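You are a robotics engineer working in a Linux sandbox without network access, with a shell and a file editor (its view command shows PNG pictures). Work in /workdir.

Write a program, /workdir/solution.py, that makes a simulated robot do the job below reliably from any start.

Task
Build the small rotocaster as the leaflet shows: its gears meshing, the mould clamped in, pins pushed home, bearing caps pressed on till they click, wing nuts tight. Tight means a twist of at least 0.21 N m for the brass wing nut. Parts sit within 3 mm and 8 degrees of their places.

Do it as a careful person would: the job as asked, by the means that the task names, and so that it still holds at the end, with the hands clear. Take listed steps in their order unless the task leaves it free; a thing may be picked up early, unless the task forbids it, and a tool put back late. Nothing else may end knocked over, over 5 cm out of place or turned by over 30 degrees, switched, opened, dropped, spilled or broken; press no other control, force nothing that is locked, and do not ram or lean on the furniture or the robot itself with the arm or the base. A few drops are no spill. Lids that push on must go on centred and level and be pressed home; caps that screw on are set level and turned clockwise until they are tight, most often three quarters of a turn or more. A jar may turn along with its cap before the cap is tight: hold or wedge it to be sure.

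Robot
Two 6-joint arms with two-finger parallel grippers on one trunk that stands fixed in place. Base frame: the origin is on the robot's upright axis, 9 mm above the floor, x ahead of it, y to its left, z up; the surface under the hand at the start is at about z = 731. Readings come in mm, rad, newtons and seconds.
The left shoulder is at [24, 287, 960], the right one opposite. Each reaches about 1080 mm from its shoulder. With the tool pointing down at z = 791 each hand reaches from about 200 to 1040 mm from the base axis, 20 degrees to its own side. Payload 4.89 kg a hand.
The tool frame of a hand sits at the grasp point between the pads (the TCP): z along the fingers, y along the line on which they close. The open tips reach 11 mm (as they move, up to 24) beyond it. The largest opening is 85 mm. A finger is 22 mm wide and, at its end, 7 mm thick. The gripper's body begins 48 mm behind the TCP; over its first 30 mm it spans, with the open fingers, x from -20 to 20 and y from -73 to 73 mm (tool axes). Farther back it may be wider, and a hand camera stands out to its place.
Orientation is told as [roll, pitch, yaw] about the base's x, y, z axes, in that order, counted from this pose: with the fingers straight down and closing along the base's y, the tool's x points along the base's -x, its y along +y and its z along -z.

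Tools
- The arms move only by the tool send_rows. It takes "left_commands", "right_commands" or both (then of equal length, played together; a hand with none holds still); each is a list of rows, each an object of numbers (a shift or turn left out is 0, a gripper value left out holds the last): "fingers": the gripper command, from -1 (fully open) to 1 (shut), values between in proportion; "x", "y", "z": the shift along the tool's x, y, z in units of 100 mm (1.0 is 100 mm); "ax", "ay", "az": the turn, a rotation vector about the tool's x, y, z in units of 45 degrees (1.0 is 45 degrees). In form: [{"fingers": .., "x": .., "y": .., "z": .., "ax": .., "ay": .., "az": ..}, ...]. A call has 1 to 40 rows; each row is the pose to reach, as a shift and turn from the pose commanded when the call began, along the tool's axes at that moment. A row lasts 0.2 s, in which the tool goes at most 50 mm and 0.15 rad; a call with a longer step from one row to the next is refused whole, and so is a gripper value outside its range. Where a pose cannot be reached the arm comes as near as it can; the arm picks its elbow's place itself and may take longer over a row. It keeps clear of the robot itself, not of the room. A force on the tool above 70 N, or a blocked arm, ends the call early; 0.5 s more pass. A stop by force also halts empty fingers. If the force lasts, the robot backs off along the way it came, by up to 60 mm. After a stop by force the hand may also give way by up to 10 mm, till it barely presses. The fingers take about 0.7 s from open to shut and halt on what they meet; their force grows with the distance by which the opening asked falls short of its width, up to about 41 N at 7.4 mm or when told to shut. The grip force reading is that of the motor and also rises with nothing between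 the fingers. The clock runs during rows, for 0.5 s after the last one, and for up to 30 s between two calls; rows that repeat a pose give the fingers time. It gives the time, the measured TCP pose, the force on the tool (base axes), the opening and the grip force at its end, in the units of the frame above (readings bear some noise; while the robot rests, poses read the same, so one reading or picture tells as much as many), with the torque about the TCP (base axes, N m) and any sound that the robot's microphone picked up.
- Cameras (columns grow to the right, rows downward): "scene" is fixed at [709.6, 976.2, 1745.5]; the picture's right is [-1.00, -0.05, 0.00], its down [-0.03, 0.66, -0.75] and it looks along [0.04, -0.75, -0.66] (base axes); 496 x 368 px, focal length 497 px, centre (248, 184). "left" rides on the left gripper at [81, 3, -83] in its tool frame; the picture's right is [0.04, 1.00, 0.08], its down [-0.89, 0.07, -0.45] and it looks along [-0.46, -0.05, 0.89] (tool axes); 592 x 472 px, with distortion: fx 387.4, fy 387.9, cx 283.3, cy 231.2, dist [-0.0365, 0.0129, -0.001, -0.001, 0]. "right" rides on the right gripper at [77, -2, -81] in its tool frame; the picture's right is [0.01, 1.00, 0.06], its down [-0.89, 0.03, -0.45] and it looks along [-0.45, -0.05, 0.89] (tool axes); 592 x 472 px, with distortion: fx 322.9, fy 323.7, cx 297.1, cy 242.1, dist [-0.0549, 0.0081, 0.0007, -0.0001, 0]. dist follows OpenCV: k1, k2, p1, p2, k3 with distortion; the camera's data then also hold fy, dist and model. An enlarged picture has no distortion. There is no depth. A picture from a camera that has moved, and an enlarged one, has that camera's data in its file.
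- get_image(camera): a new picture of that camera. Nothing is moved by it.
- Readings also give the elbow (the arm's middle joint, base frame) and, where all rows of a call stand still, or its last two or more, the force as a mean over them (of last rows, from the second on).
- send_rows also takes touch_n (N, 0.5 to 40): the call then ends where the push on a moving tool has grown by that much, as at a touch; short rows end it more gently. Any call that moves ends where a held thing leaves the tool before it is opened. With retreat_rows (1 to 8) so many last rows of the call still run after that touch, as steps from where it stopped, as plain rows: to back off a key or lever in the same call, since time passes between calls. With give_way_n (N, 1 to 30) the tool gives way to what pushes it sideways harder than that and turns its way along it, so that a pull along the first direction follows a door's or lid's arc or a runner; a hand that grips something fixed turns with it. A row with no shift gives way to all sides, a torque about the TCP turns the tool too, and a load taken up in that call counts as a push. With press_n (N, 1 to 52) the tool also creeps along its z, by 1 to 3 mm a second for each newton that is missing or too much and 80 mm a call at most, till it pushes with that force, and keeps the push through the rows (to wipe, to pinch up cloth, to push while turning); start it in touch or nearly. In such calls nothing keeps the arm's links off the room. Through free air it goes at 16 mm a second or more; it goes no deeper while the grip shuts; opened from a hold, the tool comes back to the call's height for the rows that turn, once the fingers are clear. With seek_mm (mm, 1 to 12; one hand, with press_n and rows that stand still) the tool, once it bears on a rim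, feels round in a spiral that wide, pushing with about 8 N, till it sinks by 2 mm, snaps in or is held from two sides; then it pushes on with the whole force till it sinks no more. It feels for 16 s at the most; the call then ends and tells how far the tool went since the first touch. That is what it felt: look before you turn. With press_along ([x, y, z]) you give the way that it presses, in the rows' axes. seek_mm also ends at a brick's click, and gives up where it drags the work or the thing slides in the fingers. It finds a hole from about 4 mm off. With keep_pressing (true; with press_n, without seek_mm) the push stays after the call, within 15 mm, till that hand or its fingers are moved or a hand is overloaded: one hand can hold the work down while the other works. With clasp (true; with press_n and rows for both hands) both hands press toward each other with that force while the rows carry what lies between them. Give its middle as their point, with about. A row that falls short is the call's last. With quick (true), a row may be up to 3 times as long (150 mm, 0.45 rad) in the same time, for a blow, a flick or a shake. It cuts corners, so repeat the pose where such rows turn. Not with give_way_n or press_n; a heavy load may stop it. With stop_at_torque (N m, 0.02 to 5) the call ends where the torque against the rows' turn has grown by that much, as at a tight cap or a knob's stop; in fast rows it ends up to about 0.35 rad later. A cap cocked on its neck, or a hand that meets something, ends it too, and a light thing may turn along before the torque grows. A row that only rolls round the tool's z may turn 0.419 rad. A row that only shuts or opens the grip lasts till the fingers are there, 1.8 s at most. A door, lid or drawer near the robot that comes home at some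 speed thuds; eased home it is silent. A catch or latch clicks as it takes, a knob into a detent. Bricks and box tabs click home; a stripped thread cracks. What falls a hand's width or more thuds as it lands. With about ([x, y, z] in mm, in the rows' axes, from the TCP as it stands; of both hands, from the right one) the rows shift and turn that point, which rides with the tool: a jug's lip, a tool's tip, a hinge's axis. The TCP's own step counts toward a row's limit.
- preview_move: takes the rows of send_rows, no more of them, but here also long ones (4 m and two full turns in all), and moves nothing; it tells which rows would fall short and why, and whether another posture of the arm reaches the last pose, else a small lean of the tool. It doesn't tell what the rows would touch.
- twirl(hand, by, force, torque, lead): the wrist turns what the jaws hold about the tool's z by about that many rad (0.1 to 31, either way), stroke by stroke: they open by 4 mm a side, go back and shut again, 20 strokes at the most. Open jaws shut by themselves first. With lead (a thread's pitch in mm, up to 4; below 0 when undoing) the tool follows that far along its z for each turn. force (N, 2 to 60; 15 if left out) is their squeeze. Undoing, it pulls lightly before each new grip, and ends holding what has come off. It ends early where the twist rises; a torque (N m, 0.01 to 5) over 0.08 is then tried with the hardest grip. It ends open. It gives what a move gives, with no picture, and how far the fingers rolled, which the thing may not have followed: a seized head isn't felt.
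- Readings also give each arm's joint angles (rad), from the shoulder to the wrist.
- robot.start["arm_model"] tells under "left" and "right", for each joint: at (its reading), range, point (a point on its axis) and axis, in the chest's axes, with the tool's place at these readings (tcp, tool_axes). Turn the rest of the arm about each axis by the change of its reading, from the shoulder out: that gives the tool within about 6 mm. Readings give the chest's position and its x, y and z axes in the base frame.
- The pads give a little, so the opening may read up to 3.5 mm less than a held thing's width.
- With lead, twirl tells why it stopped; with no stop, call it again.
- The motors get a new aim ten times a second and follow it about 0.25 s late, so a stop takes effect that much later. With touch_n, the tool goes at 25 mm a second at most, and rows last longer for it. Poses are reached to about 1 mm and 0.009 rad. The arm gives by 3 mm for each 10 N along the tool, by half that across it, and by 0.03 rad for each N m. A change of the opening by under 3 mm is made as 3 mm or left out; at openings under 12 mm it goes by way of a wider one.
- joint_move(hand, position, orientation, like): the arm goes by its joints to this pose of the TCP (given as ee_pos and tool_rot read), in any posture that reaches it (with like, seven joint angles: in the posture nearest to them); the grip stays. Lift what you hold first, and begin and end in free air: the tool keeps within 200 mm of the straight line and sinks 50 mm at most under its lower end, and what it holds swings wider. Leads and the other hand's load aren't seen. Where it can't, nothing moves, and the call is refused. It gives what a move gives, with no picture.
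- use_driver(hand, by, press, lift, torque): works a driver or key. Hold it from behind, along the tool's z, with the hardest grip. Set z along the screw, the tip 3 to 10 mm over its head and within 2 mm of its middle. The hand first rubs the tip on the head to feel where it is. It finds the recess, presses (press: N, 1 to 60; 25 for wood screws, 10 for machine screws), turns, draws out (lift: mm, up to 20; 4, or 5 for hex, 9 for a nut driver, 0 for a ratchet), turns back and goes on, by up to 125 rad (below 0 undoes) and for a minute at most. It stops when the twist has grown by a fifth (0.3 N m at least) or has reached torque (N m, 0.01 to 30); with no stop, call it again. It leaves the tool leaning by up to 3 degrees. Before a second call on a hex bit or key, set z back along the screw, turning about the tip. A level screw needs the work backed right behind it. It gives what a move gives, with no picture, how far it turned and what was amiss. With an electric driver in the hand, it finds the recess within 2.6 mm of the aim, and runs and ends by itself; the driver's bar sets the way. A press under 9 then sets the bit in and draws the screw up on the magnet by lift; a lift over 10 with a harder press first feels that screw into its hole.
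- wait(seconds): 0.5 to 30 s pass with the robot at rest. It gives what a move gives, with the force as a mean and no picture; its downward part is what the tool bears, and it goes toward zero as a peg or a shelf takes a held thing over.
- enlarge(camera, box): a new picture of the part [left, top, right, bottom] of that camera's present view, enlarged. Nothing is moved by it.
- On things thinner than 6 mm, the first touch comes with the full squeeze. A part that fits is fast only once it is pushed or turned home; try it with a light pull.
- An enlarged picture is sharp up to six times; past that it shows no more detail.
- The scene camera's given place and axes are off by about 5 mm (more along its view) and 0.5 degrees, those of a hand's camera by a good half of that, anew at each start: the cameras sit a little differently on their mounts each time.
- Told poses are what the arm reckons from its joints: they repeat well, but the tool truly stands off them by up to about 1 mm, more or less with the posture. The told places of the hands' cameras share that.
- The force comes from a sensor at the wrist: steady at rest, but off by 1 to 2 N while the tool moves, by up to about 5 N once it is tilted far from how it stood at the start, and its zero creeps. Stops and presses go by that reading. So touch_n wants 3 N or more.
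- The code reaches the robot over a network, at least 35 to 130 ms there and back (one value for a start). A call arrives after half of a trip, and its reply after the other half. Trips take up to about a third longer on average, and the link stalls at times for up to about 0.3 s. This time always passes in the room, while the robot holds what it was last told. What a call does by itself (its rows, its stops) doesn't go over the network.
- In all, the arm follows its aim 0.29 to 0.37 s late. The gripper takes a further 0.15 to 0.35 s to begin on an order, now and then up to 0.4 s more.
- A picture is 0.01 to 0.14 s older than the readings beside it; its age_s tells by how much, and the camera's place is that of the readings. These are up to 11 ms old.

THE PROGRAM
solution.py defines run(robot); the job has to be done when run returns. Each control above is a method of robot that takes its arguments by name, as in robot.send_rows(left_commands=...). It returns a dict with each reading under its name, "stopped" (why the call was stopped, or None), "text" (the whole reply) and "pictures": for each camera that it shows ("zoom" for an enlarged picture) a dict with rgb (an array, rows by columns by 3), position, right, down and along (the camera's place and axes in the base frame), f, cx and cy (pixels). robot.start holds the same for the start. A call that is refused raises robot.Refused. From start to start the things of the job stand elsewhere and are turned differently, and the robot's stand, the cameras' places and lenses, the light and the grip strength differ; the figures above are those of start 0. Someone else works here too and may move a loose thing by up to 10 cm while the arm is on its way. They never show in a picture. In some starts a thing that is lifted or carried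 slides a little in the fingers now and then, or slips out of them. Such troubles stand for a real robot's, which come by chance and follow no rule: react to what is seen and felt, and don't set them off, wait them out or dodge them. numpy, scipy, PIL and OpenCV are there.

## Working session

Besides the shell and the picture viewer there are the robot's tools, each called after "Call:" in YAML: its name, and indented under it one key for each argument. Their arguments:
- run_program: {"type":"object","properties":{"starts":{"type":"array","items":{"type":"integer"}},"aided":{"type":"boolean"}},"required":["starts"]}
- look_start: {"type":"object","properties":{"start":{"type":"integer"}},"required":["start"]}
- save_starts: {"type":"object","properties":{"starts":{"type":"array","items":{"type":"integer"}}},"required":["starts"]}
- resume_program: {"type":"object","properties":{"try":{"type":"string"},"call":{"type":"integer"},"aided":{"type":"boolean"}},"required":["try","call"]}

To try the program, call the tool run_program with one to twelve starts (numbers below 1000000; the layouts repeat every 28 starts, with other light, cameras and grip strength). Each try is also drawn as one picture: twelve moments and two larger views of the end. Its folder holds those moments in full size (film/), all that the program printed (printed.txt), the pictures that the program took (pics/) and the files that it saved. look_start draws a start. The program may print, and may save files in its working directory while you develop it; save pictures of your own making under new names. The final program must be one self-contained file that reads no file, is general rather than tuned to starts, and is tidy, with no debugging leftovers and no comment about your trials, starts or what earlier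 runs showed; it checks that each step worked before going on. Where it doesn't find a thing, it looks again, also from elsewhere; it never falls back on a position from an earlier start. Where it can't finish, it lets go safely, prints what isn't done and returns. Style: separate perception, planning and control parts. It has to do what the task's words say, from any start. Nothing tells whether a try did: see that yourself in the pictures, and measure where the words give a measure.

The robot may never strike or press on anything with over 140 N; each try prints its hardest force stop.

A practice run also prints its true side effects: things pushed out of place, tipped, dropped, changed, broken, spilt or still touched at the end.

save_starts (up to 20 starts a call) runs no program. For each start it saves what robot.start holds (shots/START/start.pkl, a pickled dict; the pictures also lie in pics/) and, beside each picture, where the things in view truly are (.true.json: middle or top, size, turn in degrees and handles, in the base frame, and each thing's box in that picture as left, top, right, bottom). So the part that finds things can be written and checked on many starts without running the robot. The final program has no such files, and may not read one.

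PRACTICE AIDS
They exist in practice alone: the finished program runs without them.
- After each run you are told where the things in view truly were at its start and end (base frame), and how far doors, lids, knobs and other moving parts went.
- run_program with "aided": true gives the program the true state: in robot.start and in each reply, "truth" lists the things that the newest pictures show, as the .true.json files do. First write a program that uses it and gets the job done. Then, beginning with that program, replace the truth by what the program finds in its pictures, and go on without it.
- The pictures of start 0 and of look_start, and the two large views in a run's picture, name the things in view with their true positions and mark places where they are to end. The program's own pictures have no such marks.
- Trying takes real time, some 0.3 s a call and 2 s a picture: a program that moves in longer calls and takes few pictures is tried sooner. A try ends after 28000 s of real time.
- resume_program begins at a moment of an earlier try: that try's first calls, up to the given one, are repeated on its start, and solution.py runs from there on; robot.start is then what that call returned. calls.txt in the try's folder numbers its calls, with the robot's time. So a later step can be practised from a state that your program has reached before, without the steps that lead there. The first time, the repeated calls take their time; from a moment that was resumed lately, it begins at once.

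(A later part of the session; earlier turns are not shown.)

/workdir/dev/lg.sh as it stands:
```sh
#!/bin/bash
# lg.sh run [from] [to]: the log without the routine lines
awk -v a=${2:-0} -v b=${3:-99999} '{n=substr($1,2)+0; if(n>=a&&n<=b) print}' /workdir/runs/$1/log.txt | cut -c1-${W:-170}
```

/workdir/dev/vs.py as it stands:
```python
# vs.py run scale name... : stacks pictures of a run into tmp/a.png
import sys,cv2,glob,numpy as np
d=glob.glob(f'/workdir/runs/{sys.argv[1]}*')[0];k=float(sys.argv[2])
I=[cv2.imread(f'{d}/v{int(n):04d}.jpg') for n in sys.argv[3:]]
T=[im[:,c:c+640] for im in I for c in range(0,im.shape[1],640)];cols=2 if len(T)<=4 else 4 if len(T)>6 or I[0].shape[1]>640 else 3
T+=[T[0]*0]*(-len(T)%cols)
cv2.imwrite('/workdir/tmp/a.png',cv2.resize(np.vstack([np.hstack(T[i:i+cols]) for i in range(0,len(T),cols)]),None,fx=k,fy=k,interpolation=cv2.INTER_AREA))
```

Call:
run_program:
  starts: [123,124,125,126,127,128,129,130]

```text
start 123: the program ran to its end; ended at 1892 s after 1164 calls; force stops 0; side effects: none; picture: runs/038_start123/film.png
truly, at the start (base frame, mm): caster base middle [899.0, 139.0, 769.0], turned -91.0 degrees; caster upright middle [737.0, -73.0, 804.0], turned -133.0 degrees; locking pin middle [614.0, 88.0, 751.0], turned -113.0 degrees; loading rest middle [850.0, -224.0, 795.0], turned -7.0 degrees; caster upright middle [857.0, -101.0, 804.0], turned 6.0 degrees; locking pin middle [613.0, 248.0, 751.0], turned 77.0 degrees; loading rest middle [987.0, -234.0, 795.0], turned 6.0 degrees; outer frame middle [770.0, 409.0, 759.0], turned 6.0 degrees; inner frame middle [704.0, -250.0, 777.0], turned 28.0 degrees; trial mould middle [835.0, -396.0, 765.0], turned -167.0 degrees; clamp bar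 middle [655.0, -5.0, 748.0], turned -44.0 degrees; caster crank middle [816.0, 569.0, 753.0], turned 99.0 degrees; long bearing cap middle [680.0, 96.0, 750.0], turned -12.0 degrees; long bearing cap middle [750.0, 70.0, 750.0], turned -57.0 degrees; short bearing cap middle [984.0, -110.0, 750.0], turned -24.0 degrees; short bearing cap middle [754.0, 208.0, 750.0], turned -175.0 degrees
truly, at the end (base frame, mm): caster base middle [746.0, 49.0, 769.0], turned -97.0 degrees; caster upright middle [729.0, -90.0, 823.0], turned 83.0 degrees; locking pin middle [727.0, -105.0, 781.0], turned -179.0 degrees; loading rest middle [740.0, 1.0, 804.0], turned -97.0 degrees; caster upright middle [762.0, 188.0, 823.0], turned 83.0 degrees; locking pin middle [765.0, 204.0, 781.0], turned -18.0 degrees; loading rest middle [752.0, 98.0, 804.0], turned -97.0 degrees; outer frame middle [736.0, 60.0, 873.0], turned 83.0 degrees; inner frame middle [733.0, 51.0, 891.0], turned 83.0 degrees; trial mould middle [746.0, 53.0, 885.0], turned 83.0 degrees; clamp bar middle [746.0, 49.0, 913.0], turned 82.0 degrees; caster crank middle [796.0, 223.0, 865.0], turned 173.0 degrees; long bearing cap middle [762.0, 188.0, 882.0], turned -97.0 degrees; long bearing cap middle [729.0, -90.0, 882.0], turned -97.0 degrees; short bearing cap middle [676.0, 58.0, 888.0], turned -97.0 degrees; short bearing cap middle [815.0, 41.0, 888.0], turned -97.0 degrees
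The rotocaster is built.
calls 1164 t 1892 real 2820 setbacks 0

start 124: the program ran to its end; ended at 1932 s after 1039 calls; force stops 0; side effects: none; picture: runs/038_start124/film.png
truly, at the start (base frame, mm): caster base middle [901.0, -45.0, 774.0], turned -102.0 degrees; caster upright middle [915.0, -302.0, 811.0], turned -37.0 degrees; locking pin middle [636.0, -36.0, 756.0], turned -95.0 degrees; loading rest middle [771.0, -399.0, 803.0], turned 12.0 degrees; caster upright middle [1026.0, -398.0, 811.0], turned 73.0 degrees; locking pin middle [755.0, 60.0, 756.0], turned 133.0 degrees; loading rest middle [831.0, -402.0, 803.0], turned -1.0 degrees; outer frame middle [807.0, 261.0, 764.0], turned -3.0 degrees; inner frame middle [653.0, -388.0, 783.0], turned 2.0 degrees; trial mould middle [679.0, -566.0, 770.0], turned 175.0 degrees; clamp bar middle [619.0, -148.0, 753.0], turned -6.0 degrees; caster crank middle [760.0, 426.0, 758.0], turned 23.0 degrees; long bearing cap middle [703.0, -48.0, 755.0], turned 129.0 degrees; long bearing cap middle [686.0, 83.0, 755.0], turned -179.0 degrees; short bearing cap middle [696.0, -109.0, 755.0], turned 68.0 degrees; short bearing cap middle [886.0, 453.0, 755.0], turned -110.0 degrees
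truly, at the end (base frame, mm): caster base middle [723.0, -100.0, 774.0], turned -90.0 degrees; caster upright middle [723.0, 50.0, 832.0], turned 90.0 degrees; locking pin middle [723.0, -265.0, 787.0], turned 7.0 degrees; loading rest middle [723.0, -48.0, 812.0], turned 90.0 degrees; caster upright middle [723.0, -250.0, 832.0], turned 90.0 degrees; locking pin middle [723.0, 66.0, 787.0], turned -7.0 degrees; loading rest middle [723.0, -152.0, 812.0], turned 90.0 degrees; outer frame middle [711.0, -89.0, 886.0], turned 90.0 degrees; inner frame middle [710.0, -99.0, 905.0], turned 89.0 degrees; trial mould middle [723.0, -96.0, 898.0], turned 89.0 degrees; clamp bar middle [724.0, -101.0, 928.0], turned 89.0 degrees; caster crank middle [755.0, 91.0, 877.0], turned -180.0 degrees; long bearing cap middle [723.0, -250.0, 896.0], turned -90.0 degrees; long bearing cap middle [723.0, 50.0, 895.0], turned 90.0 degrees; short bearing cap middle [798.0, -100.0, 902.0], turned 90.0 degrees; short bearing cap middle [649.0, -99.0, 902.0], turned -90.0 degrees
The rotocaster is built.
calls 1039 t 1932 real 2542 setbacks 2

start 125: the program ran to its end; ended at 1948 s after 1267 calls; force stops 0; side effects: none; picture: runs/038_start125/film.png
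truly, at the start (base frame, mm): caster base middle [869.0, -34.0, 774.0], turned -95.0 degrees; caster upright middle [979.0, -493.0, 808.0], turned 10.0 degrees; locking pin middle [648.0, 123.0, 757.0], turned -87.0 degrees; loading rest middle [749.0, -443.0, 800.0], turned -16.0 degrees; caster upright middle [918.0, -264.0, 808.0], turned 154.0 degrees; locking pin middle [705.0, 120.0, 757.0], turned 20.0 degrees; loading rest middle [843.0, -421.0, 800.0], turned 11.0 degrees; outer frame middle [794.0, 283.0, 765.0], turned -7.0 degrees; inner frame middle [632.0, -339.0, 782.0], turned -11.0 degrees; trial mould middle [1092.0, -329.0, 770.0], turned 10.0 degrees; clamp bar middle [628.0, -113.0, 755.0], turned -57.0 degrees; caster crank middle [840.0, 426.0, 759.0], turned 19.0 degrees; long bearing cap middle [722.0, -137.0, 756.0], turned -107.0 degrees; long bearing cap middle [666.0, 41.0, 756.0], turned 21.0 degrees; short bearing cap middle [732.0, -75.0, 756.0], turned 143.0 degrees; short bearing cap middle [739.0, 0.0, 756.0], turned 95.0 degrees
truly, at the end (base frame, mm): caster base middle [704.0, -23.0, 774.0], turned -89.0 degrees; caster upright middle [706.0, -158.0, 826.0], turned 91.0 degrees; locking pin middle [703.0, 126.0, 786.0], turned 9.0 degrees; loading rest middle [704.0, -70.0, 808.0], turned -90.0 degrees; caster upright middle [703.0, 112.0, 826.0], turned -89.0 degrees; locking pin middle [706.0, -172.0, 786.0], turned 10.0 degrees; loading rest middle [704.0, 24.0, 808.0], turned 90.0 degrees; outer frame middle [693.0, -14.0, 875.0], turned 91.0 degrees; inner frame middle [692.0, -23.0, 892.0], turned 90.0 degrees; trial mould middle [703.0, -19.0, 886.0], turned 90.0 degrees; clamp bar middle [702.0, -24.0, 913.0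], turned -90.0 degrees; caster crank middle [729.0, 150.0, 867.0], turned -179.0 degrees; long bearing cap middle [703.0, 112.0, 884.0], turned 91.0 degrees; long bearing cap middle [706.0, -158.0, 884.0], turned -89.0 degrees; short bearing cap middle [637.0, -24.0, 889.0], turned 91.0 degrees; short bearing cap middle [771.0, -22.0, 889.0], turned 91.0 degrees
The rotocaster is built.
calls 1267 t 1948 real 2619 setbacks 2

start 126: the program ran to its end; ended at 4776 s after 1927 calls; force stops 0; side effects: rc nut0 on the floor; picture: runs/038_start126/film.png
truly, at the start (base frame, mm): caster base middle [890.0, -36.0, 765.0], turned -73.0 degrees; caster upright middle [729.0, -116.0, 803.0], turned -136.0 degrees; locking pin middle [709.0, 33.0, 746.0], turned -106.0 degrees; loading rest middle [901.0, -436.0, 794.0], turned -4.0 degrees; caster upright middle [922.0, -261.0, 803.0], turned -92.0 degrees; locking pin middle [648.0, 88.0, 746.0], turned -103.0 degrees; loading rest middle [987.0, -392.0, 794.0], turned -5.0 degrees; outer frame middle [762.0, 253.0, 755.0], turned -166.0 degrees; inner frame middle [762.0, -372.0, 774.0], turned -82.0 degrees; trial mould middle [829.0, -573.0, 761.0], turned -179.0 degrees; clamp bar middle [650.0, -170.0, 743.0], turned 24.0 degrees; caster crank middle [791.0, 405.0, 749.0], turned 43.0 degrees; long bearing cap middle [659.0, -38.0, 745.0], turned -164.0 degrees; long bearing cap middle [742.0, -44.0, 745.0], turned 102.0 degrees; short bearing cap middle [843.0, 484.0, 745.0], turned 3.0 degrees; short bearing cap middle [762.0, -262.0, 745.0], turned 5.0 degrees
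truly, at the end (base frame, mm): caster base middle [722.0, -3.0, 765.0], turned -89.0 degrees; caster upright middle [724.0, -154.0, 824.0], turned -89.0 degrees; locking pin middle [725.0, -170.0, 778.0], turned -172.0 degrees; loading rest middle [722.0, 49.0, 803.0], turned 91.0 degrees; caster upright middle [719.0, 149.0, 824.0], turned -89.0 degrees; locking pin middle [719.0, 164.0, 778.0], turned -6.0 degrees; loading rest middle [724.0, -55.0, 803.0], turned -89.0 degrees; outer frame middle [708.0, 7.0, 878.0], turned 91.0 degrees; inner frame middle [706.0, -2.0, 897.0], turned 91.0 degrees; trial mould middle [719.0, 2.0, 890.0], turned 91.0 degrees; clamp bar middle [720.0, -2.0, 924.0], turned 91.0 degrees; caster crank middle [791.0, 405.0, 749.0], turned 43.0 degrees; long bearing cap middle [719.0, 149.0, 888.0], turned -89.0 degrees; long bearing cap middle [724.0, -154.0, 888.0], turned 91.0 degrees; short bearing cap middle [646.0, -4.0, 894.0], turned -89.0 degrees; short bearing cap middle [796.0, -2.0, 894.0], turned -90.0 degrees
Stopped: the wing nut wasn't found.
Not done: fit the wing nut, tighten a wing nut, tighten a wing nut, fit the crank, check the machine.
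calls 1927 t 4776 real 4436 setbacks 13

start 127: the program ran to its end; ended at 2060 s after 1230 calls; force stops 0; side effects: none; picture: runs/038_start127/film.png
truly, at the start (base frame, mm): caster base middle [838.0, 25.0, 770.0], turned -86.0 degrees; caster upright middle [893.0, -174.0, 807.0], turned -91.0 degrees; locking pin middle [616.0, 165.0, 751.0], turned -116.0 degrees; loading rest middle [816.0, -318.0, 798.0], turned -1.0 degrees; caster upright middle [941.0, -306.0, 807.0], turned -17.0 degrees; locking pin middle [629.0, 53.0, 751.0], turned -96.0 degrees; loading rest middle [870.0, -303.0, 798.0], turned 9.0 degrees; outer frame middle [792.0, 316.0, 759.0], turned 1.0 degrees; inner frame middle [669.0, -312.0, 779.0], turned -18.0 degrees; trial mould middle [734.0, -461.0, 766.0], turned -69.0 degrees; clamp bar middle [608.0, -60.0, 748.0], turned -11.0 degrees; caster crank middle [932.0, 506.0, 753.0], turned 44.0 degrees; long bearing cap middle [669.0, -53.0, 750.0], turned -16.0 degrees; long bearing cap middle [675.0, 37.0, 750.0], turned 10.0 degrees; short bearing cap middle [659.0, 163.0, 750.0], turned 45.0 degrees; short bearing cap middle [694.0, -103.0, 750.0], turned 33.0 degrees
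truly, at the end (base frame, mm): caster base middle [705.0, 25.0, 770.0], turned -84.0 degrees; caster upright middle [721.0, -123.0, 827.0], turned -84.0 degrees; locking pin middle [687.0, 189.0, 783.0], turned 14.0 degrees; loading rest middle [710.0, -26.0, 807.0], turned 96.0 degrees; caster upright middle [688.0, 174.0, 827.0], turned 96.0 degrees; locking pin middle [723.0, -138.0, 783.0], turned 16.0 degrees; loading rest middle [699.0, 77.0, 807.0], turned 96.0 degrees; outer frame middle [691.0, 34.0, 881.0], turned 96.0 degrees; inner frame middle [690.0, 23.0, 900.0], turned 96.0 degrees; trial mould middle [703.0, 29.0, 893.0], turned 96.0 degrees; clamp bar middle [703.0, 24.0, 923.0], turned -85.0 degrees; caster crank middle [714.0, 217.0, 872.0], turned -173.0 degrees; long bearing cap middle [688.0, 174.0, 890.0], turned 97.0 degrees; long bearing cap middle [721.0, -123.0, 891.0], turned -83.0 degrees; short bearing cap middle [778.0, 33.0, 896.0], turned 96.0 degrees; short bearing cap middle [630.0, 17.0, 896.0], turned -84.0 degrees
The rotocaster is built.
calls 1230 t 2060 real 3007 setbacks 3

start 128: the program ran to its end; ended at 1840 s after 1105 calls; force stops 0; side effects: none; picture: runs/038_start128/film.png
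truly, at the start (base frame, mm): caster base middle [960.0, -136.0, 773.0], turned 94.0 degrees; caster upright middle [816.0, -429.0, 806.0], turned 166.0 degrees; locking pin middle [695.0, -18.0, 756.0], turned -98.0 degrees; loading rest middle [955.0, -433.0, 798.0], turned 20.0 degrees; caster upright middle [785.0, -178.0, 806.0], turned 3.0 degrees; locking pin middle [655.0, -11.0, 756.0], turned -95.0 degrees; loading rest middle [889.0, -391.0, 798.0], turned -15.0 degrees; outer frame middle [857.0, 207.0, 763.0], turned -11.0 degrees; inner frame middle [723.0, -371.0, 781.0], turned -2.0 degrees; trial mould middle [907.0, -586.0, 769.0], turned 96.0 degrees; clamp bar middle [713.0, -179.0, 753.0], turned 28.0 degrees; caster crank middle [804.0, 360.0, 758.0], turned 68.0 degrees; long bearing cap middle [771.0, 11.0, 755.0], turned 94.0 degrees; long bearing cap middle [747.0, -84.0, 755.0], turned -135.0 degrees; short bearing cap middle [641.0, -114.0, 755.0], turned 104.0 degrees; short bearing cap middle [661.0, -191.0, 755.0], turned -81.0 degrees
truly, at the end (base frame, mm): caster base middle [775.0, -99.0, 773.0], turned 87.0 degrees; caster upright middle [783.0, 36.0, 825.0], turned -93.0 degrees; locking pin middle [783.0, 50.0, 784.0], turned 4.0 degrees; loading rest middle [773.0, -146.0, 807.0], turned 87.0 degrees; caster upright middle [769.0, -233.0, 825.0], turned 87.0 degrees; locking pin middle [767.0, -247.0, 784.0], turned 4.0 degrees; loading rest middle [778.0, -52.0, 807.0], turned -93.0 degrees; outer frame middle [766.0, -89.0, 873.0], turned 87.0 degrees; inner frame middle [765.0, -99.0, 890.0], turned 87.0 degrees; trial mould middle [777.0, -96.0, 884.0], turned 86.0 degrees; clamp bar middle [777.0, -100.0, 911.0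], turned 86.0 degrees; caster crank middle [813.0, 71.0, 865.0], turned 177.0 degrees; long bearing cap middle [783.0, 36.0, 882.0], turned 87.0 degrees; long bearing cap middle [769.0, -233.0, 882.0], turned -93.0 degrees; short bearing cap middle [843.0, -103.0, 887.0], turned 87.0 degrees; short bearing cap middle [709.0, -96.0, 887.0], turned -93.0 degrees
The rotocaster is built.
calls 1105 t 1840 real 2814 setbacks 0

start 129: the program ran to its end; ended at 2187 s after 1244 calls; force stops 0; side effects: none; picture: runs/038_start129/film.png
truly, at the start (base frame, mm): caster base middle [934.0, 93.0, 761.0], turned 94.0 degrees; caster upright middle [787.0, 0.0, 798.0], turned -143.0 degrees; locking pin middle [679.0, 208.0, 742.0], turned -95.0 degrees; loading rest middle [890.0, -281.0, 789.0], turned -14.0 degrees; caster upright middle [877.0, -117.0, 798.0], turned -75.0 degrees; locking pin middle [674.0, 86.0, 742.0], turned -87.0 degrees; loading rest middle [981.0, -325.0, 789.0], turned 9.0 degrees; outer frame middle [821.0, 403.0, 750.0], turned -6.0 degrees; inner frame middle [770.0, -227.0, 770.0], turned 14.0 degrees; trial mould middle [783.0, -406.0, 756.0], turned -99.0 degrees; clamp bar middle [704.0, -27.0, 739.0], turned 164.0 degrees; caster crank middle [887.0, 558.0, 744.0], turned 97.0 degrees; long bearing cap middle [733.0, 114.0, 741.0], turned 20.0 degrees; long bearing cap middle [956.0, -180.0, 741.0], turned 6.0 degrees; short bearing cap middle [788.0, 129.0, 741.0], turned -125.0 degrees; short bearing cap middle [788.0, 639.0, 741.0], turned 171.0 degrees
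truly, at the end (base frame, mm): caster base middle [778.0, -75.0, 761.0], turned 95.0 degrees; caster upright middle [790.0, -226.0, 819.0], turned -86.0 degrees; locking pin middle [792.0, -241.0, 774.0], turned -2.0 degrees; loading rest middle [774.0, -23.0, 798.0], turned -85.0 degrees; caster upright middle [766.0, 75.0, 819.0], turned -86.0 degrees; locking pin middle [765.0, 91.0, 774.0], turned -169.0 degrees; loading rest middle [783.0, -127.0, 798.0], turned 95.0 degrees; outer frame middle [766.0, -67.0, 873.0], turned 94.0 degrees; inner frame middle [764.0, -77.0, 892.0], turned 94.0 degrees; trial mould middle [778.0, -72.0, 885.0], turned 94.0 degrees; clamp bar middle [779.0, -77.0, 915.0], turned 93.0 degrees; caster crank middle [795.0, 117.0, 864.0], turned -176.0 degrees; long bearing cap middle [767.0, 75.0, 882.0], turned -86.0 degrees; long bearing cap middle [790.0, -226.0, 882.0], turned -85.0 degrees; short bearing cap middle [704.0, -82.0, 888.0], turned -86.0 degrees; short bearing cap middle [853.0, -71.0, 888.0], turned 95.0 degrees
The rotocaster is built.
calls 1244 t 2187 real 2943 setbacks 2

start 130: the program ran to its end; ended at 2004 s after 1185 calls; force stops 0; side effects: none; picture: runs/038_start130/film.png
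truly, at the start (base frame, mm): caster base middle [905.0, -63.0, 767.0], turned -88.0 degrees; caster upright middle [670.0, -584.0, 801.0], turned 161.0 degrees; locking pin middle [638.0, 37.0, 750.0], turned -100.0 degrees; loading rest middle [982.0, -329.0, 793.0], turned 12.0 degrees; caster upright middle [743.0, -145.0, 801.0], turned 134.0 degrees; locking pin middle [745.0, -212.0, 750.0], turned -91.0 degrees; loading rest middle [851.0, -513.0, 793.0], turned -7.0 degrees; outer frame middle [815.0, 220.0, 758.0], turned 12.0 degrees; inner frame middle [721.0, -367.0, 776.0], turned 137.0 degrees; trial mould middle [785.0, -665.0, 764.0], turned 5.0 degrees; clamp bar middle [663.0, -170.0, 748.0], turned 6.0 degrees; caster crank middle [826.0, 406.0, 752.0], turned 5.0 degrees; long bearing cap middle [676.0, -49.0, 749.0], turned 0.0 degrees; long bearing cap middle [726.0, -42.0, 749.0], turned -153.0 degrees; short bearing cap middle [644.0, -65.0, 749.0], turned 91.0 degrees; short bearing cap middle [687.0, 62.0, 749.0], turned -79.0 degrees
truly, at the end (base frame, mm): caster base middle [785.0, -52.0, 767.0], turned -80.0 degrees; caster upright middle [762.0, 82.0, 820.0], turned -80.0 degrees; locking pin middle [760.0, 96.0, 779.0], turned 18.0 degrees; loading rest middle [778.0, -5.0, 802.0], turned 100.0 degrees; caster upright middle [809.0, -187.0, 820.0], turned 100.0 degrees; locking pin middle [811.0, -201.0, 779.0], turned 18.0 degrees; loading rest middle [793.0, -99.0, 802.0], turned 100.0 degrees; outer frame middle [772.0, -46.0, 869.0], turned 100.0 degrees; inner frame middle [772.0, -56.0, 887.0], turned 100.0 degrees; trial mould middle [783.0, -50.0, 880.0], turned 100.0 degrees; clamp bar middle [784.0, -55.0, 907.0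], turned 99.0 degrees; caster crank middle [783.0, 123.0, 861.0], turned -170.0 degrees; long bearing cap middle [762.0, 82.0, 878.0], turned -80.0 degrees; long bearing cap middle [809.0, -187.0, 878.0], turned -80.0 degrees; short bearing cap middle [852.0, -42.0, 883.0], turned 100.0 degrees; short bearing cap middle [718.0, -65.0, 883.0], turned -80.0 degrees
The rotocaster is built.
calls 1185 t 2004 real 2929 setbacks 0
```

```bash
cd /workdir; grep -E "SETBACK|gone|dropped|SHORT|not touching" runs/038_*/log.txt | cut -c6-140; for r in runs/038_*; do echo $r; sed -n '/RECHECK/,$p' $r/log.txt | grep -E "twists|frames off" | cut -c1-150; done
```

```text
038_start124/log.txt:[71] SETBACK the pin has slipped out of the fingers
038_start124/log.txt:[71] dropped pin [648.69  46.82 109.49]
038_start124/log.txt:[531] SETBACK the short cap isn't where it was
038_start125/log.txt:[150] SETBACK the base has shifted
038_start125/log.txt:[361] SETBACK the rest isn't home
038_start126/log.txt:[93] SETBACK the long cap isn't where it was
038_start126/log.txt:[237] SETBACK the pin has shifted
038_start126/log.txt:[723] SETBACK the wing nut has slid too far in the fingers
038_start126/log.txt:[780] SETBACK the wing nut wasn't seen in its seat
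038_start126/log.txt:[854] SETBACK the wing nut wasn't seen in its seat
038_start126/log.txt:[988] SETBACK the wing nut wasn't found
038_start126/log.txt:[1116] SETBACK the wing nut wasn't found
038_start126/log.txt:[1244] SETBACK the wing nut wasn't found
038_start126/log.txt:[1379] SETBACK the wing nut wasn't found
038_start126/log.txt:[1513] SETBACK the wing nut wasn't found
038_start126/log.txt:[1645] SETBACK the wing nut wasn't found
038_start126/log.txt:[1785] SETBACK the wing nut wasn't found
038_start126/log.txt:[1926] SETBACK the wing nut wasn't found
038_start127/log.txt:[51] SETBACK the pin isn't where it was
038_start127/log.txt:[362] SETBACK the outer frame has slipped out of the fingers
038_start127/log.txt:[362] dropped outer frame [778.13 321.67  47.14]
038_start127/log.txt:[371] SETBACK the left arm was stopped on its way: stopped in row 16 (left hand): the held thing left the tool; th
038_start129/log.txt:[142] SETBACK the fingers didn't close properly on the long cap
038_start129/log.txt:[233] SETBACK the upright has slipped out of the fingers
038_start129/log.txt:[233] dropped upright [778.09  41.08 140.14]
runs/038_start123
[1121] twists [0.01 0.31 0.42 0.39 0.32 0.32 0.29 0.3  0.45 0.62]
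[1154] twists [0.06 0.31 0.35 0.33 0.38 0.33 0.31 0.29 0.28 0.4  0.62]
runs/038_start124
[992] twists [-0.03  0.29  0.44  0.4   0.43  0.4   0.38  0.34  0.33  0.32  0.34  0.43  0.54]
[1028] twists [0.11 0.29 0.43 0.4  0.46 0.36 0.33 0.32 0.3  0.28 0.28 0.3  0.38 0.49]
runs/038_start125
[1221] twists [-0.07  0.15  0.27  0.2   0.19  0.16  0.15  0.29  0.45  0.64]
[1257] twists [0.01 0.16 0.25 0.24 0.22 0.18 0.17 0.16 0.14 0.2  0.33 0.43 0.47 0.49]
runs/038_start126
runs/038_start127
[1183] twists [0.07 0.28 0.25 0.2  0.16 0.13 0.08 0.09 0.09 0.22 0.46 0.64]
[1220] twists [0.06 0.25 0.25 0.21 0.18 0.16 0.12 0.06 0.07 0.11 0.22 0.37 0.46 0.46 0.49]
runs/038_start128
[1059] twists [-0.13  0.02  0.02  0.01  0.05  0.2   0.44  0.69]
[1089] twists [ 0.1   0.17  0.18  0.13  0.08  0.04  0.   -0.01]
[1094] twists [0.   0.15 0.29 0.54]
runs/038_start129
[1200] twists [0.06 0.29 0.23 0.19 0.15 0.11 0.06 0.03 0.06 0.19 0.42 0.55]
[1234] twists [0.17 0.25 0.21 0.18 0.14 0.1  0.05 0.04 0.06 0.18 0.35 0.49]
runs/038_start130
[1137] twists [0.03 0.25 0.25 0.24 0.17 0.15 0.1  0.13 0.24 0.5 ]
[1175] twists [0.03 0.13 0.11 0.17 0.27 0.38 0.45 0.42 0.45 0.45 0.45 0.44 0.44 0.47 0.48 0.52]
```

```bash
cd /workdir; W=170 dev/lg.sh 038_start126 620 880 | grep -vE "review|machine"
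```

```text
[620] in [ 0.22 -0.95  7.04]
[682] measure 70 w95 o94 l87 i88 s93 m77 c37
[682] seated wing nut [-0.46 -0.39 -2.03] [-0.54 -0.66 54.72]
[682] == built 15 t 1238 real 1421
[686] confirm wing nut 0.72
[689] grip wing nut left -0.42 1.73 1.5 0.49
[690] drawn [-0.49  0.34 -0.07] False
[691] no route right 18.0 18.0 [ 547.29 -103.04 1003.45]
[691] no route right 18.0 18.0 [ 539.81 -111.97  975.52]
[691] no route right 18.0 18.0 [ 552.62  -80.84 1023.32]
[691] no route right 18.0 18.0 [ 569.   -160.7   975.52]
[694] measure! 55 w84 o85 i63 s90 s93 m81 c41
[694] line up [ 0.87  1.11 13.11] [ 2.66 -0.34 -0.9 ]
[702] measure! 68 w82 o69 i61 s91 s94 m74 c43
[702] line up [0.03 0.1  0.68] [-2.84  0.16  0.87]
[705] measure! 70 w87 o85 i68 s90 s96 m63 c45
[705] line up [ 0.48 -0.27 -0.31] [-0.07  0.18 -0.09]
[710] measure! 67 w82 o79 i68 s90 s93 m78 c41
[710] line up [0.61 0.56 0.01] [2.   0.43 0.07]
[714] in [-0.82 -0.11 11.44]
[718] measure! 62 w89 o78 i73 s96 m74 c33
[718] line up [ 0.17  1.23 -1.95] [-1.27 -0.23 -0.36]
[722] measure! 64 w83 o69 i69 s92 m73 c33
[723] SETBACK the wing nut has slid too far in the fingers
[723] == built 15 t 1354 real 1571
[729] confirm wing nut 0.6
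[733] confirm wing nut 0.58
[736] grip wing nut left -0.42 2.37 1.83 10.09
[737] drawn [-0.87 -0.64  0.44] False
[743] confirm wing nut 0.37
[743] == built 15 t 1389 real 1599
[747] confirm wing nut 0.49
[750] grip wing nut left -0.42 1.82 1.5 0.38
[751] drawn [-0.7   0.36 -0.42] False
[755] measure! 51 w85 o79 i66 s76 s95 m79 c30
[755] line up [-0.36  1.24 12.24] [2.41 0.77 0.37]
[758] measure! 65 w82 o78 i66 s94 m77 c29
[758] line up [0.19 0.84 0.01] [1.25 0.77 0.07]
[762] measure! 62 w85 o80 i66 s95 m73 c26
[762] line up [ 0.39  0.52 -0.63] [-1.98  0.27 -0.25]
[766] measure! 65 w84 o79 i68 s95 m80 c32
[766] line up [ 0.21 -0.21 -0.39] [-0.31 -0.26  0.07]
[767] in [-0.39 -0.35  8.61]
[780] measure! 17 w33 i21 s9 m9 c34
[780] SETBACK the wing nut wasn't seen in its seat
[780] == built 15 t 1475 real 1732 wing nut
[797] spot wing nut 0.77 1.86 [686.72 -18.94 944.22]
[803] stray wing nut 0.83 1.96 [686.62 -18.98 208.54] [0.15 0.05 0.99] True
[805] confirm wing nut 0.84
[808] grip wing nut right -0.42 0.72 1.17 9.3
[809] drawn [0.43 0.24 0.83] False
[814] measure! 62 w90 o89 i73 s89 m70 c49 w83
[814] line up [-1.93  0.43 11.74] [-1.58  1.59  0.31]
[818] measure! 66 w91 o90 i79 s91 m68 c46
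[818] line up [ 0.08 -0.6  -0.02] [ 0.07  0.31 -0.12]
[826] measure! 68 w89 o88 i76 s91 m62 c43
[826] line up [ 0.17  0.44 -0.2 ] [ 0.32 -0.22 -0.19]
[832] measure! 72 w90 o90 i77 s91 m68 c49
[832] line up [ 0.24 -0.52 -0.09] [-0.24  0.27 -0.19]
[839] in [-0.05 -0.32 10.23]
[848]   thud
[854] measure! 23 w35 o35 i27 s14 m13 c26
[854] SETBACK the wing nut wasn't seen in its seat
[854] == built 15 t 1695 real 1998 wing nut
[863] spot wing nut 0.6 0.74 [585.71 106.13 750.88]
[870] stray wing nut 0.04 1.74 [585.9  105.72  17.47] [-0.79 -0.29 -0.54] False
[876] spot wing nut 0.38 1.8 [616.54 -10.86 882.66]
```

```bash
cd /workdir; W=170 dev/lg.sh 038_start126 560 622 | grep -vE "review|machine"; grep -hE "\] in \[|seated wing" runs/038_*/log.txt runs/036_*/log.txt | grep -B1 "seated wing" | grep -A1 "\] in" | grep -v "^--" | paste - - | cut -c1-130; cd dev; python3 vs.py 038_start126 0.7 682 766 854
```

```text
[563] measure 92 m69 u88 o88 l89 i93 s96 s96
[563] line up [-0.72  0.02  0.38] [ 0.75  1.67 -0.02]
[568] measure 93 m65 u89 o89 l91 i92 s97 s97
[568] line up [ 0.98 -0.43 -0.98] [-0.61 -1.69 -0.02]
[573] in [ 0.22 -0.18 -0.47]
[578] measure 91 m80 b89 o87 l79 i90 s95 s95
[578] seated mould [-0.27 -0.6  -0.78] [-0.76  0.4   0.28]
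[578] == built 13 t 1012 real 1168
[582] confirm clamp bar 0.96
[585] grip clamp bar right -0.1 1.17 1.17 0.3
[586] drawn [-0.96  0.64  0.33] False
[590] measure 90 c87 b74 u90 o95 l81 l96 i93 s93 s95 m84
[590] line up [-2.53  0.12 14.82] [-0.19  0.04  0.02]
[597] measure 92 c95 b88 o95 l96 i93 s85 s94 m83
[597] line up [ 0.21 -0.37  0.02] [-0.06  0.04  0.04]
[598] in [ 0.17 -0.12  0.15]
[603] measure 90 c92 o92 l96 i91 s96 s92 m71
[603] seated clamp bar [-0.41 -0.35 -0.02] [-0.01  0.98 -0.02]
[603] == built 14 t 1056 real 1208
[607] confirm wing nut 0.72
[610] grip wing nut left -0.42 2.38 1.5 0.31
[611] drawn [-0.95 -0.07  0.74] False
[616] measure 86 w86 o68 i90 s96 c88
[616] line up [-0.36  0.89 13.6 ] [1.59 0.41 0.21]
[619] measure 82 w91 i90 s93 c85
[619] line up [0.03 0.32 0.22] [-0.04  0.   -0.39]
[620] in [ 0.22 -0.95  7.04]
[625] in [ 0.06 -0.    5.44]	[671] seated wing nut [-0.03 -0.38  0.85] [ 0.43  0.82 59.36]
[701] in [-0.25 -0.23  6.02]	[751] seated wing nut [ 0.65 -0.23 -0.02] [ 0.2   0.81 28.36]
[1076] in [-0.11 -0.36 -1.02]	[1127] seated wing nut [0.2  0.01 0.1 ] [ -1.07  -0.05 -61.53]
[638] in [0.25 0.15 6.69]	[692] seated wing nut [0.22 0.21 0.41] [-1.06  0.41 -0.3 ]
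[713] in [ 0.17 -0.68  7.16]	[771] seated wing nut [0.25 0.16 0.03] [-0.19  0.96 55.5 ]
[944] in [-0.07 -0.68 -0.41]	[998] seated wing nut [ 0.19 -0.24  0.26] [0.26 0.57 1.94]
[651] in [-0.14  0.06  4.99]	[693] seated wing nut [ 0.12 -0.21  1.13] [-0.36  0.19 38.4 ]
[712] in [-0.2  -0.11  4.1 ]	[746] seated wing nut [ 0.06 -0.13  1.95] [-0.11  0.31  0.34]
[1176] in [ 0.14 -0.64  0.01]	[1227] seated wing nut [ 0.12 -0.5   0.07] [ 0.08  0.68 70.7 ]
[620] in [ 0.22 -0.95  7.04]	[682] seated wing nut [-0.46 -0.39 -2.03] [-0.54 -0.66 54.72]
[682] in [-0.41  0.16  6.47]	[736] seated wing nut [-0.77 -0.4   0.52] [-0.49 -0.02 48.87]
[767] in [-0.    0.21  6.62]	[821] seated wing nut [ 0.01 -0.08  0.61] [ 0.25  0.37 -9.83]
[1111] in [-1.16 12.46  0.22]	[1189] seated wing nut [ 0.2  -0.13  0.11] [-0.06  0.26 -5.05]
[574] in [0.27 0.03 5.69]	[620] seated wing nut [ 0.5  -0.48  0.65] [ -0.13   0.66 -62.97]
[645] in [ 0.19 -0.5   5.32]	[687] seated wing nut [ 0.18 -0.    1.07] [  0.18   0.22 -77.9 ]
[1016] in [ 0.13 -1.29  0.97]	[1065] seated wing nut [ 0.61 -0.28  0.34] [ -0.57   0.18 -62.6 ]
[736] in [ 0.17 -0.24  6.52]	[790] seated wing nut [0.46 0.26 0.51] [ 0.99  1.17 59.06]
[825] in [-0.39  0.1   6.21]	[875] seated wing nut [-0.18 -0.07  0.71] [ -0.1    0.25 -40.78]
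[1115] in [-0.37 -0.86  0.33]	[1206] seated wing nut [ 0.29 -0.19 -0.06] [ -0.34   0.6  -21.59]
[619] in [0.73 0.88 6.89]	[677] seated wing nut [ 0.6  -0.01  0.36] [ 0.17  1.24 71.01]
[711] in [-0.36 -0.23  6.06]	[761] seated wing nut [ 0.18 -0.04  1.15] [ 0.4   0.51 -0.51]
[1046] in [-1.38 11.82 -0.41]	[1143] seated wing nut [ 0.36 -0.33  0.3 ] [ 0.12  0.89 61.93]
[602] in [0.06 0.   6.07]	[652] seated wing nut [-0.12 -0.18  0.91] [0.23 0.46 9.17]
[687] in [0.19 0.11 6.99]	[1312] seated wing nut [1.32 0.28 0.49] [ 0.08  0.75 66.95]
[635] in [-0.22 -0.17  6.81]	[699] seated wing nut [-0.58 -0.4   0.53] [ -0.26   0.14 -44.55]
[717] in [-0.09  0.17  5.44]	[763] seated wing nut [0.03 0.03 1.09] [-0.59  0.4  58.18]
[669] in [0.7  0.12 6.42]	[776] seated wing nut [-0.78 -0.28  0.52] [ -0.2    0.1  -65.66]
[824] in [-0.75  0.89  6.53]	[878] seated wing nut [ 1.25 -0.08  0.46] [-0.67  0.17 58.61]
[555] in [ 0.08 -0.16  5.94]	[605] seated wing nut [ 0.06 -0.27  1.03] [ 0.02  0.24 87.28]
[625] in [-0.81  0.05  4.84]	[663] seated wing nut [0.29 0.15 2.  ] [ -0.01   0.23 -87.06]
[683] in [-0.02  0.1   7.27]	[741] seated wing nut [ 0.28 -0.38  0.57] [  0.08  -0.09 -59.22]
[761] in [-0.41  0.34  7.92]	[827] seated wing nut [-0.26 -0.25  0.21] [ -0.63  -0.04 -84.63]
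[662] in [0.05 0.13 5.53]	[708] seated wing nut [ 0.13 -0.13  0.29] [-0.35  0.37 85.26]
[728] in [-0.51  0.46  4.78]	[766] seated wing nut [-0.08  0.09  0.78] [  0.66  -0.05 -70.11]
[644] in [-0.31  1.18  4.9 ]	[682] seated wing nut [ 0.26 -0.14  1.09] [  0.4    0.77 -77.45]
[741] in [-0.11 -0.31  6.22]	[791] seated wing nut [-0.38 -0.48  0.07] [ 0.38  0.59 15.6 ]
[582] in [0.34 0.45 5.72]	[628] seated wing nut [-0.13 -0.15  1.33] [ -0.33  -0.68 -40.99]
[645] in [-0.3  -0.38  4.9 ]	[683] seated wing nut [ 0.11 -0.4   1.44] [ 0.75 -0.51 73.17]
```

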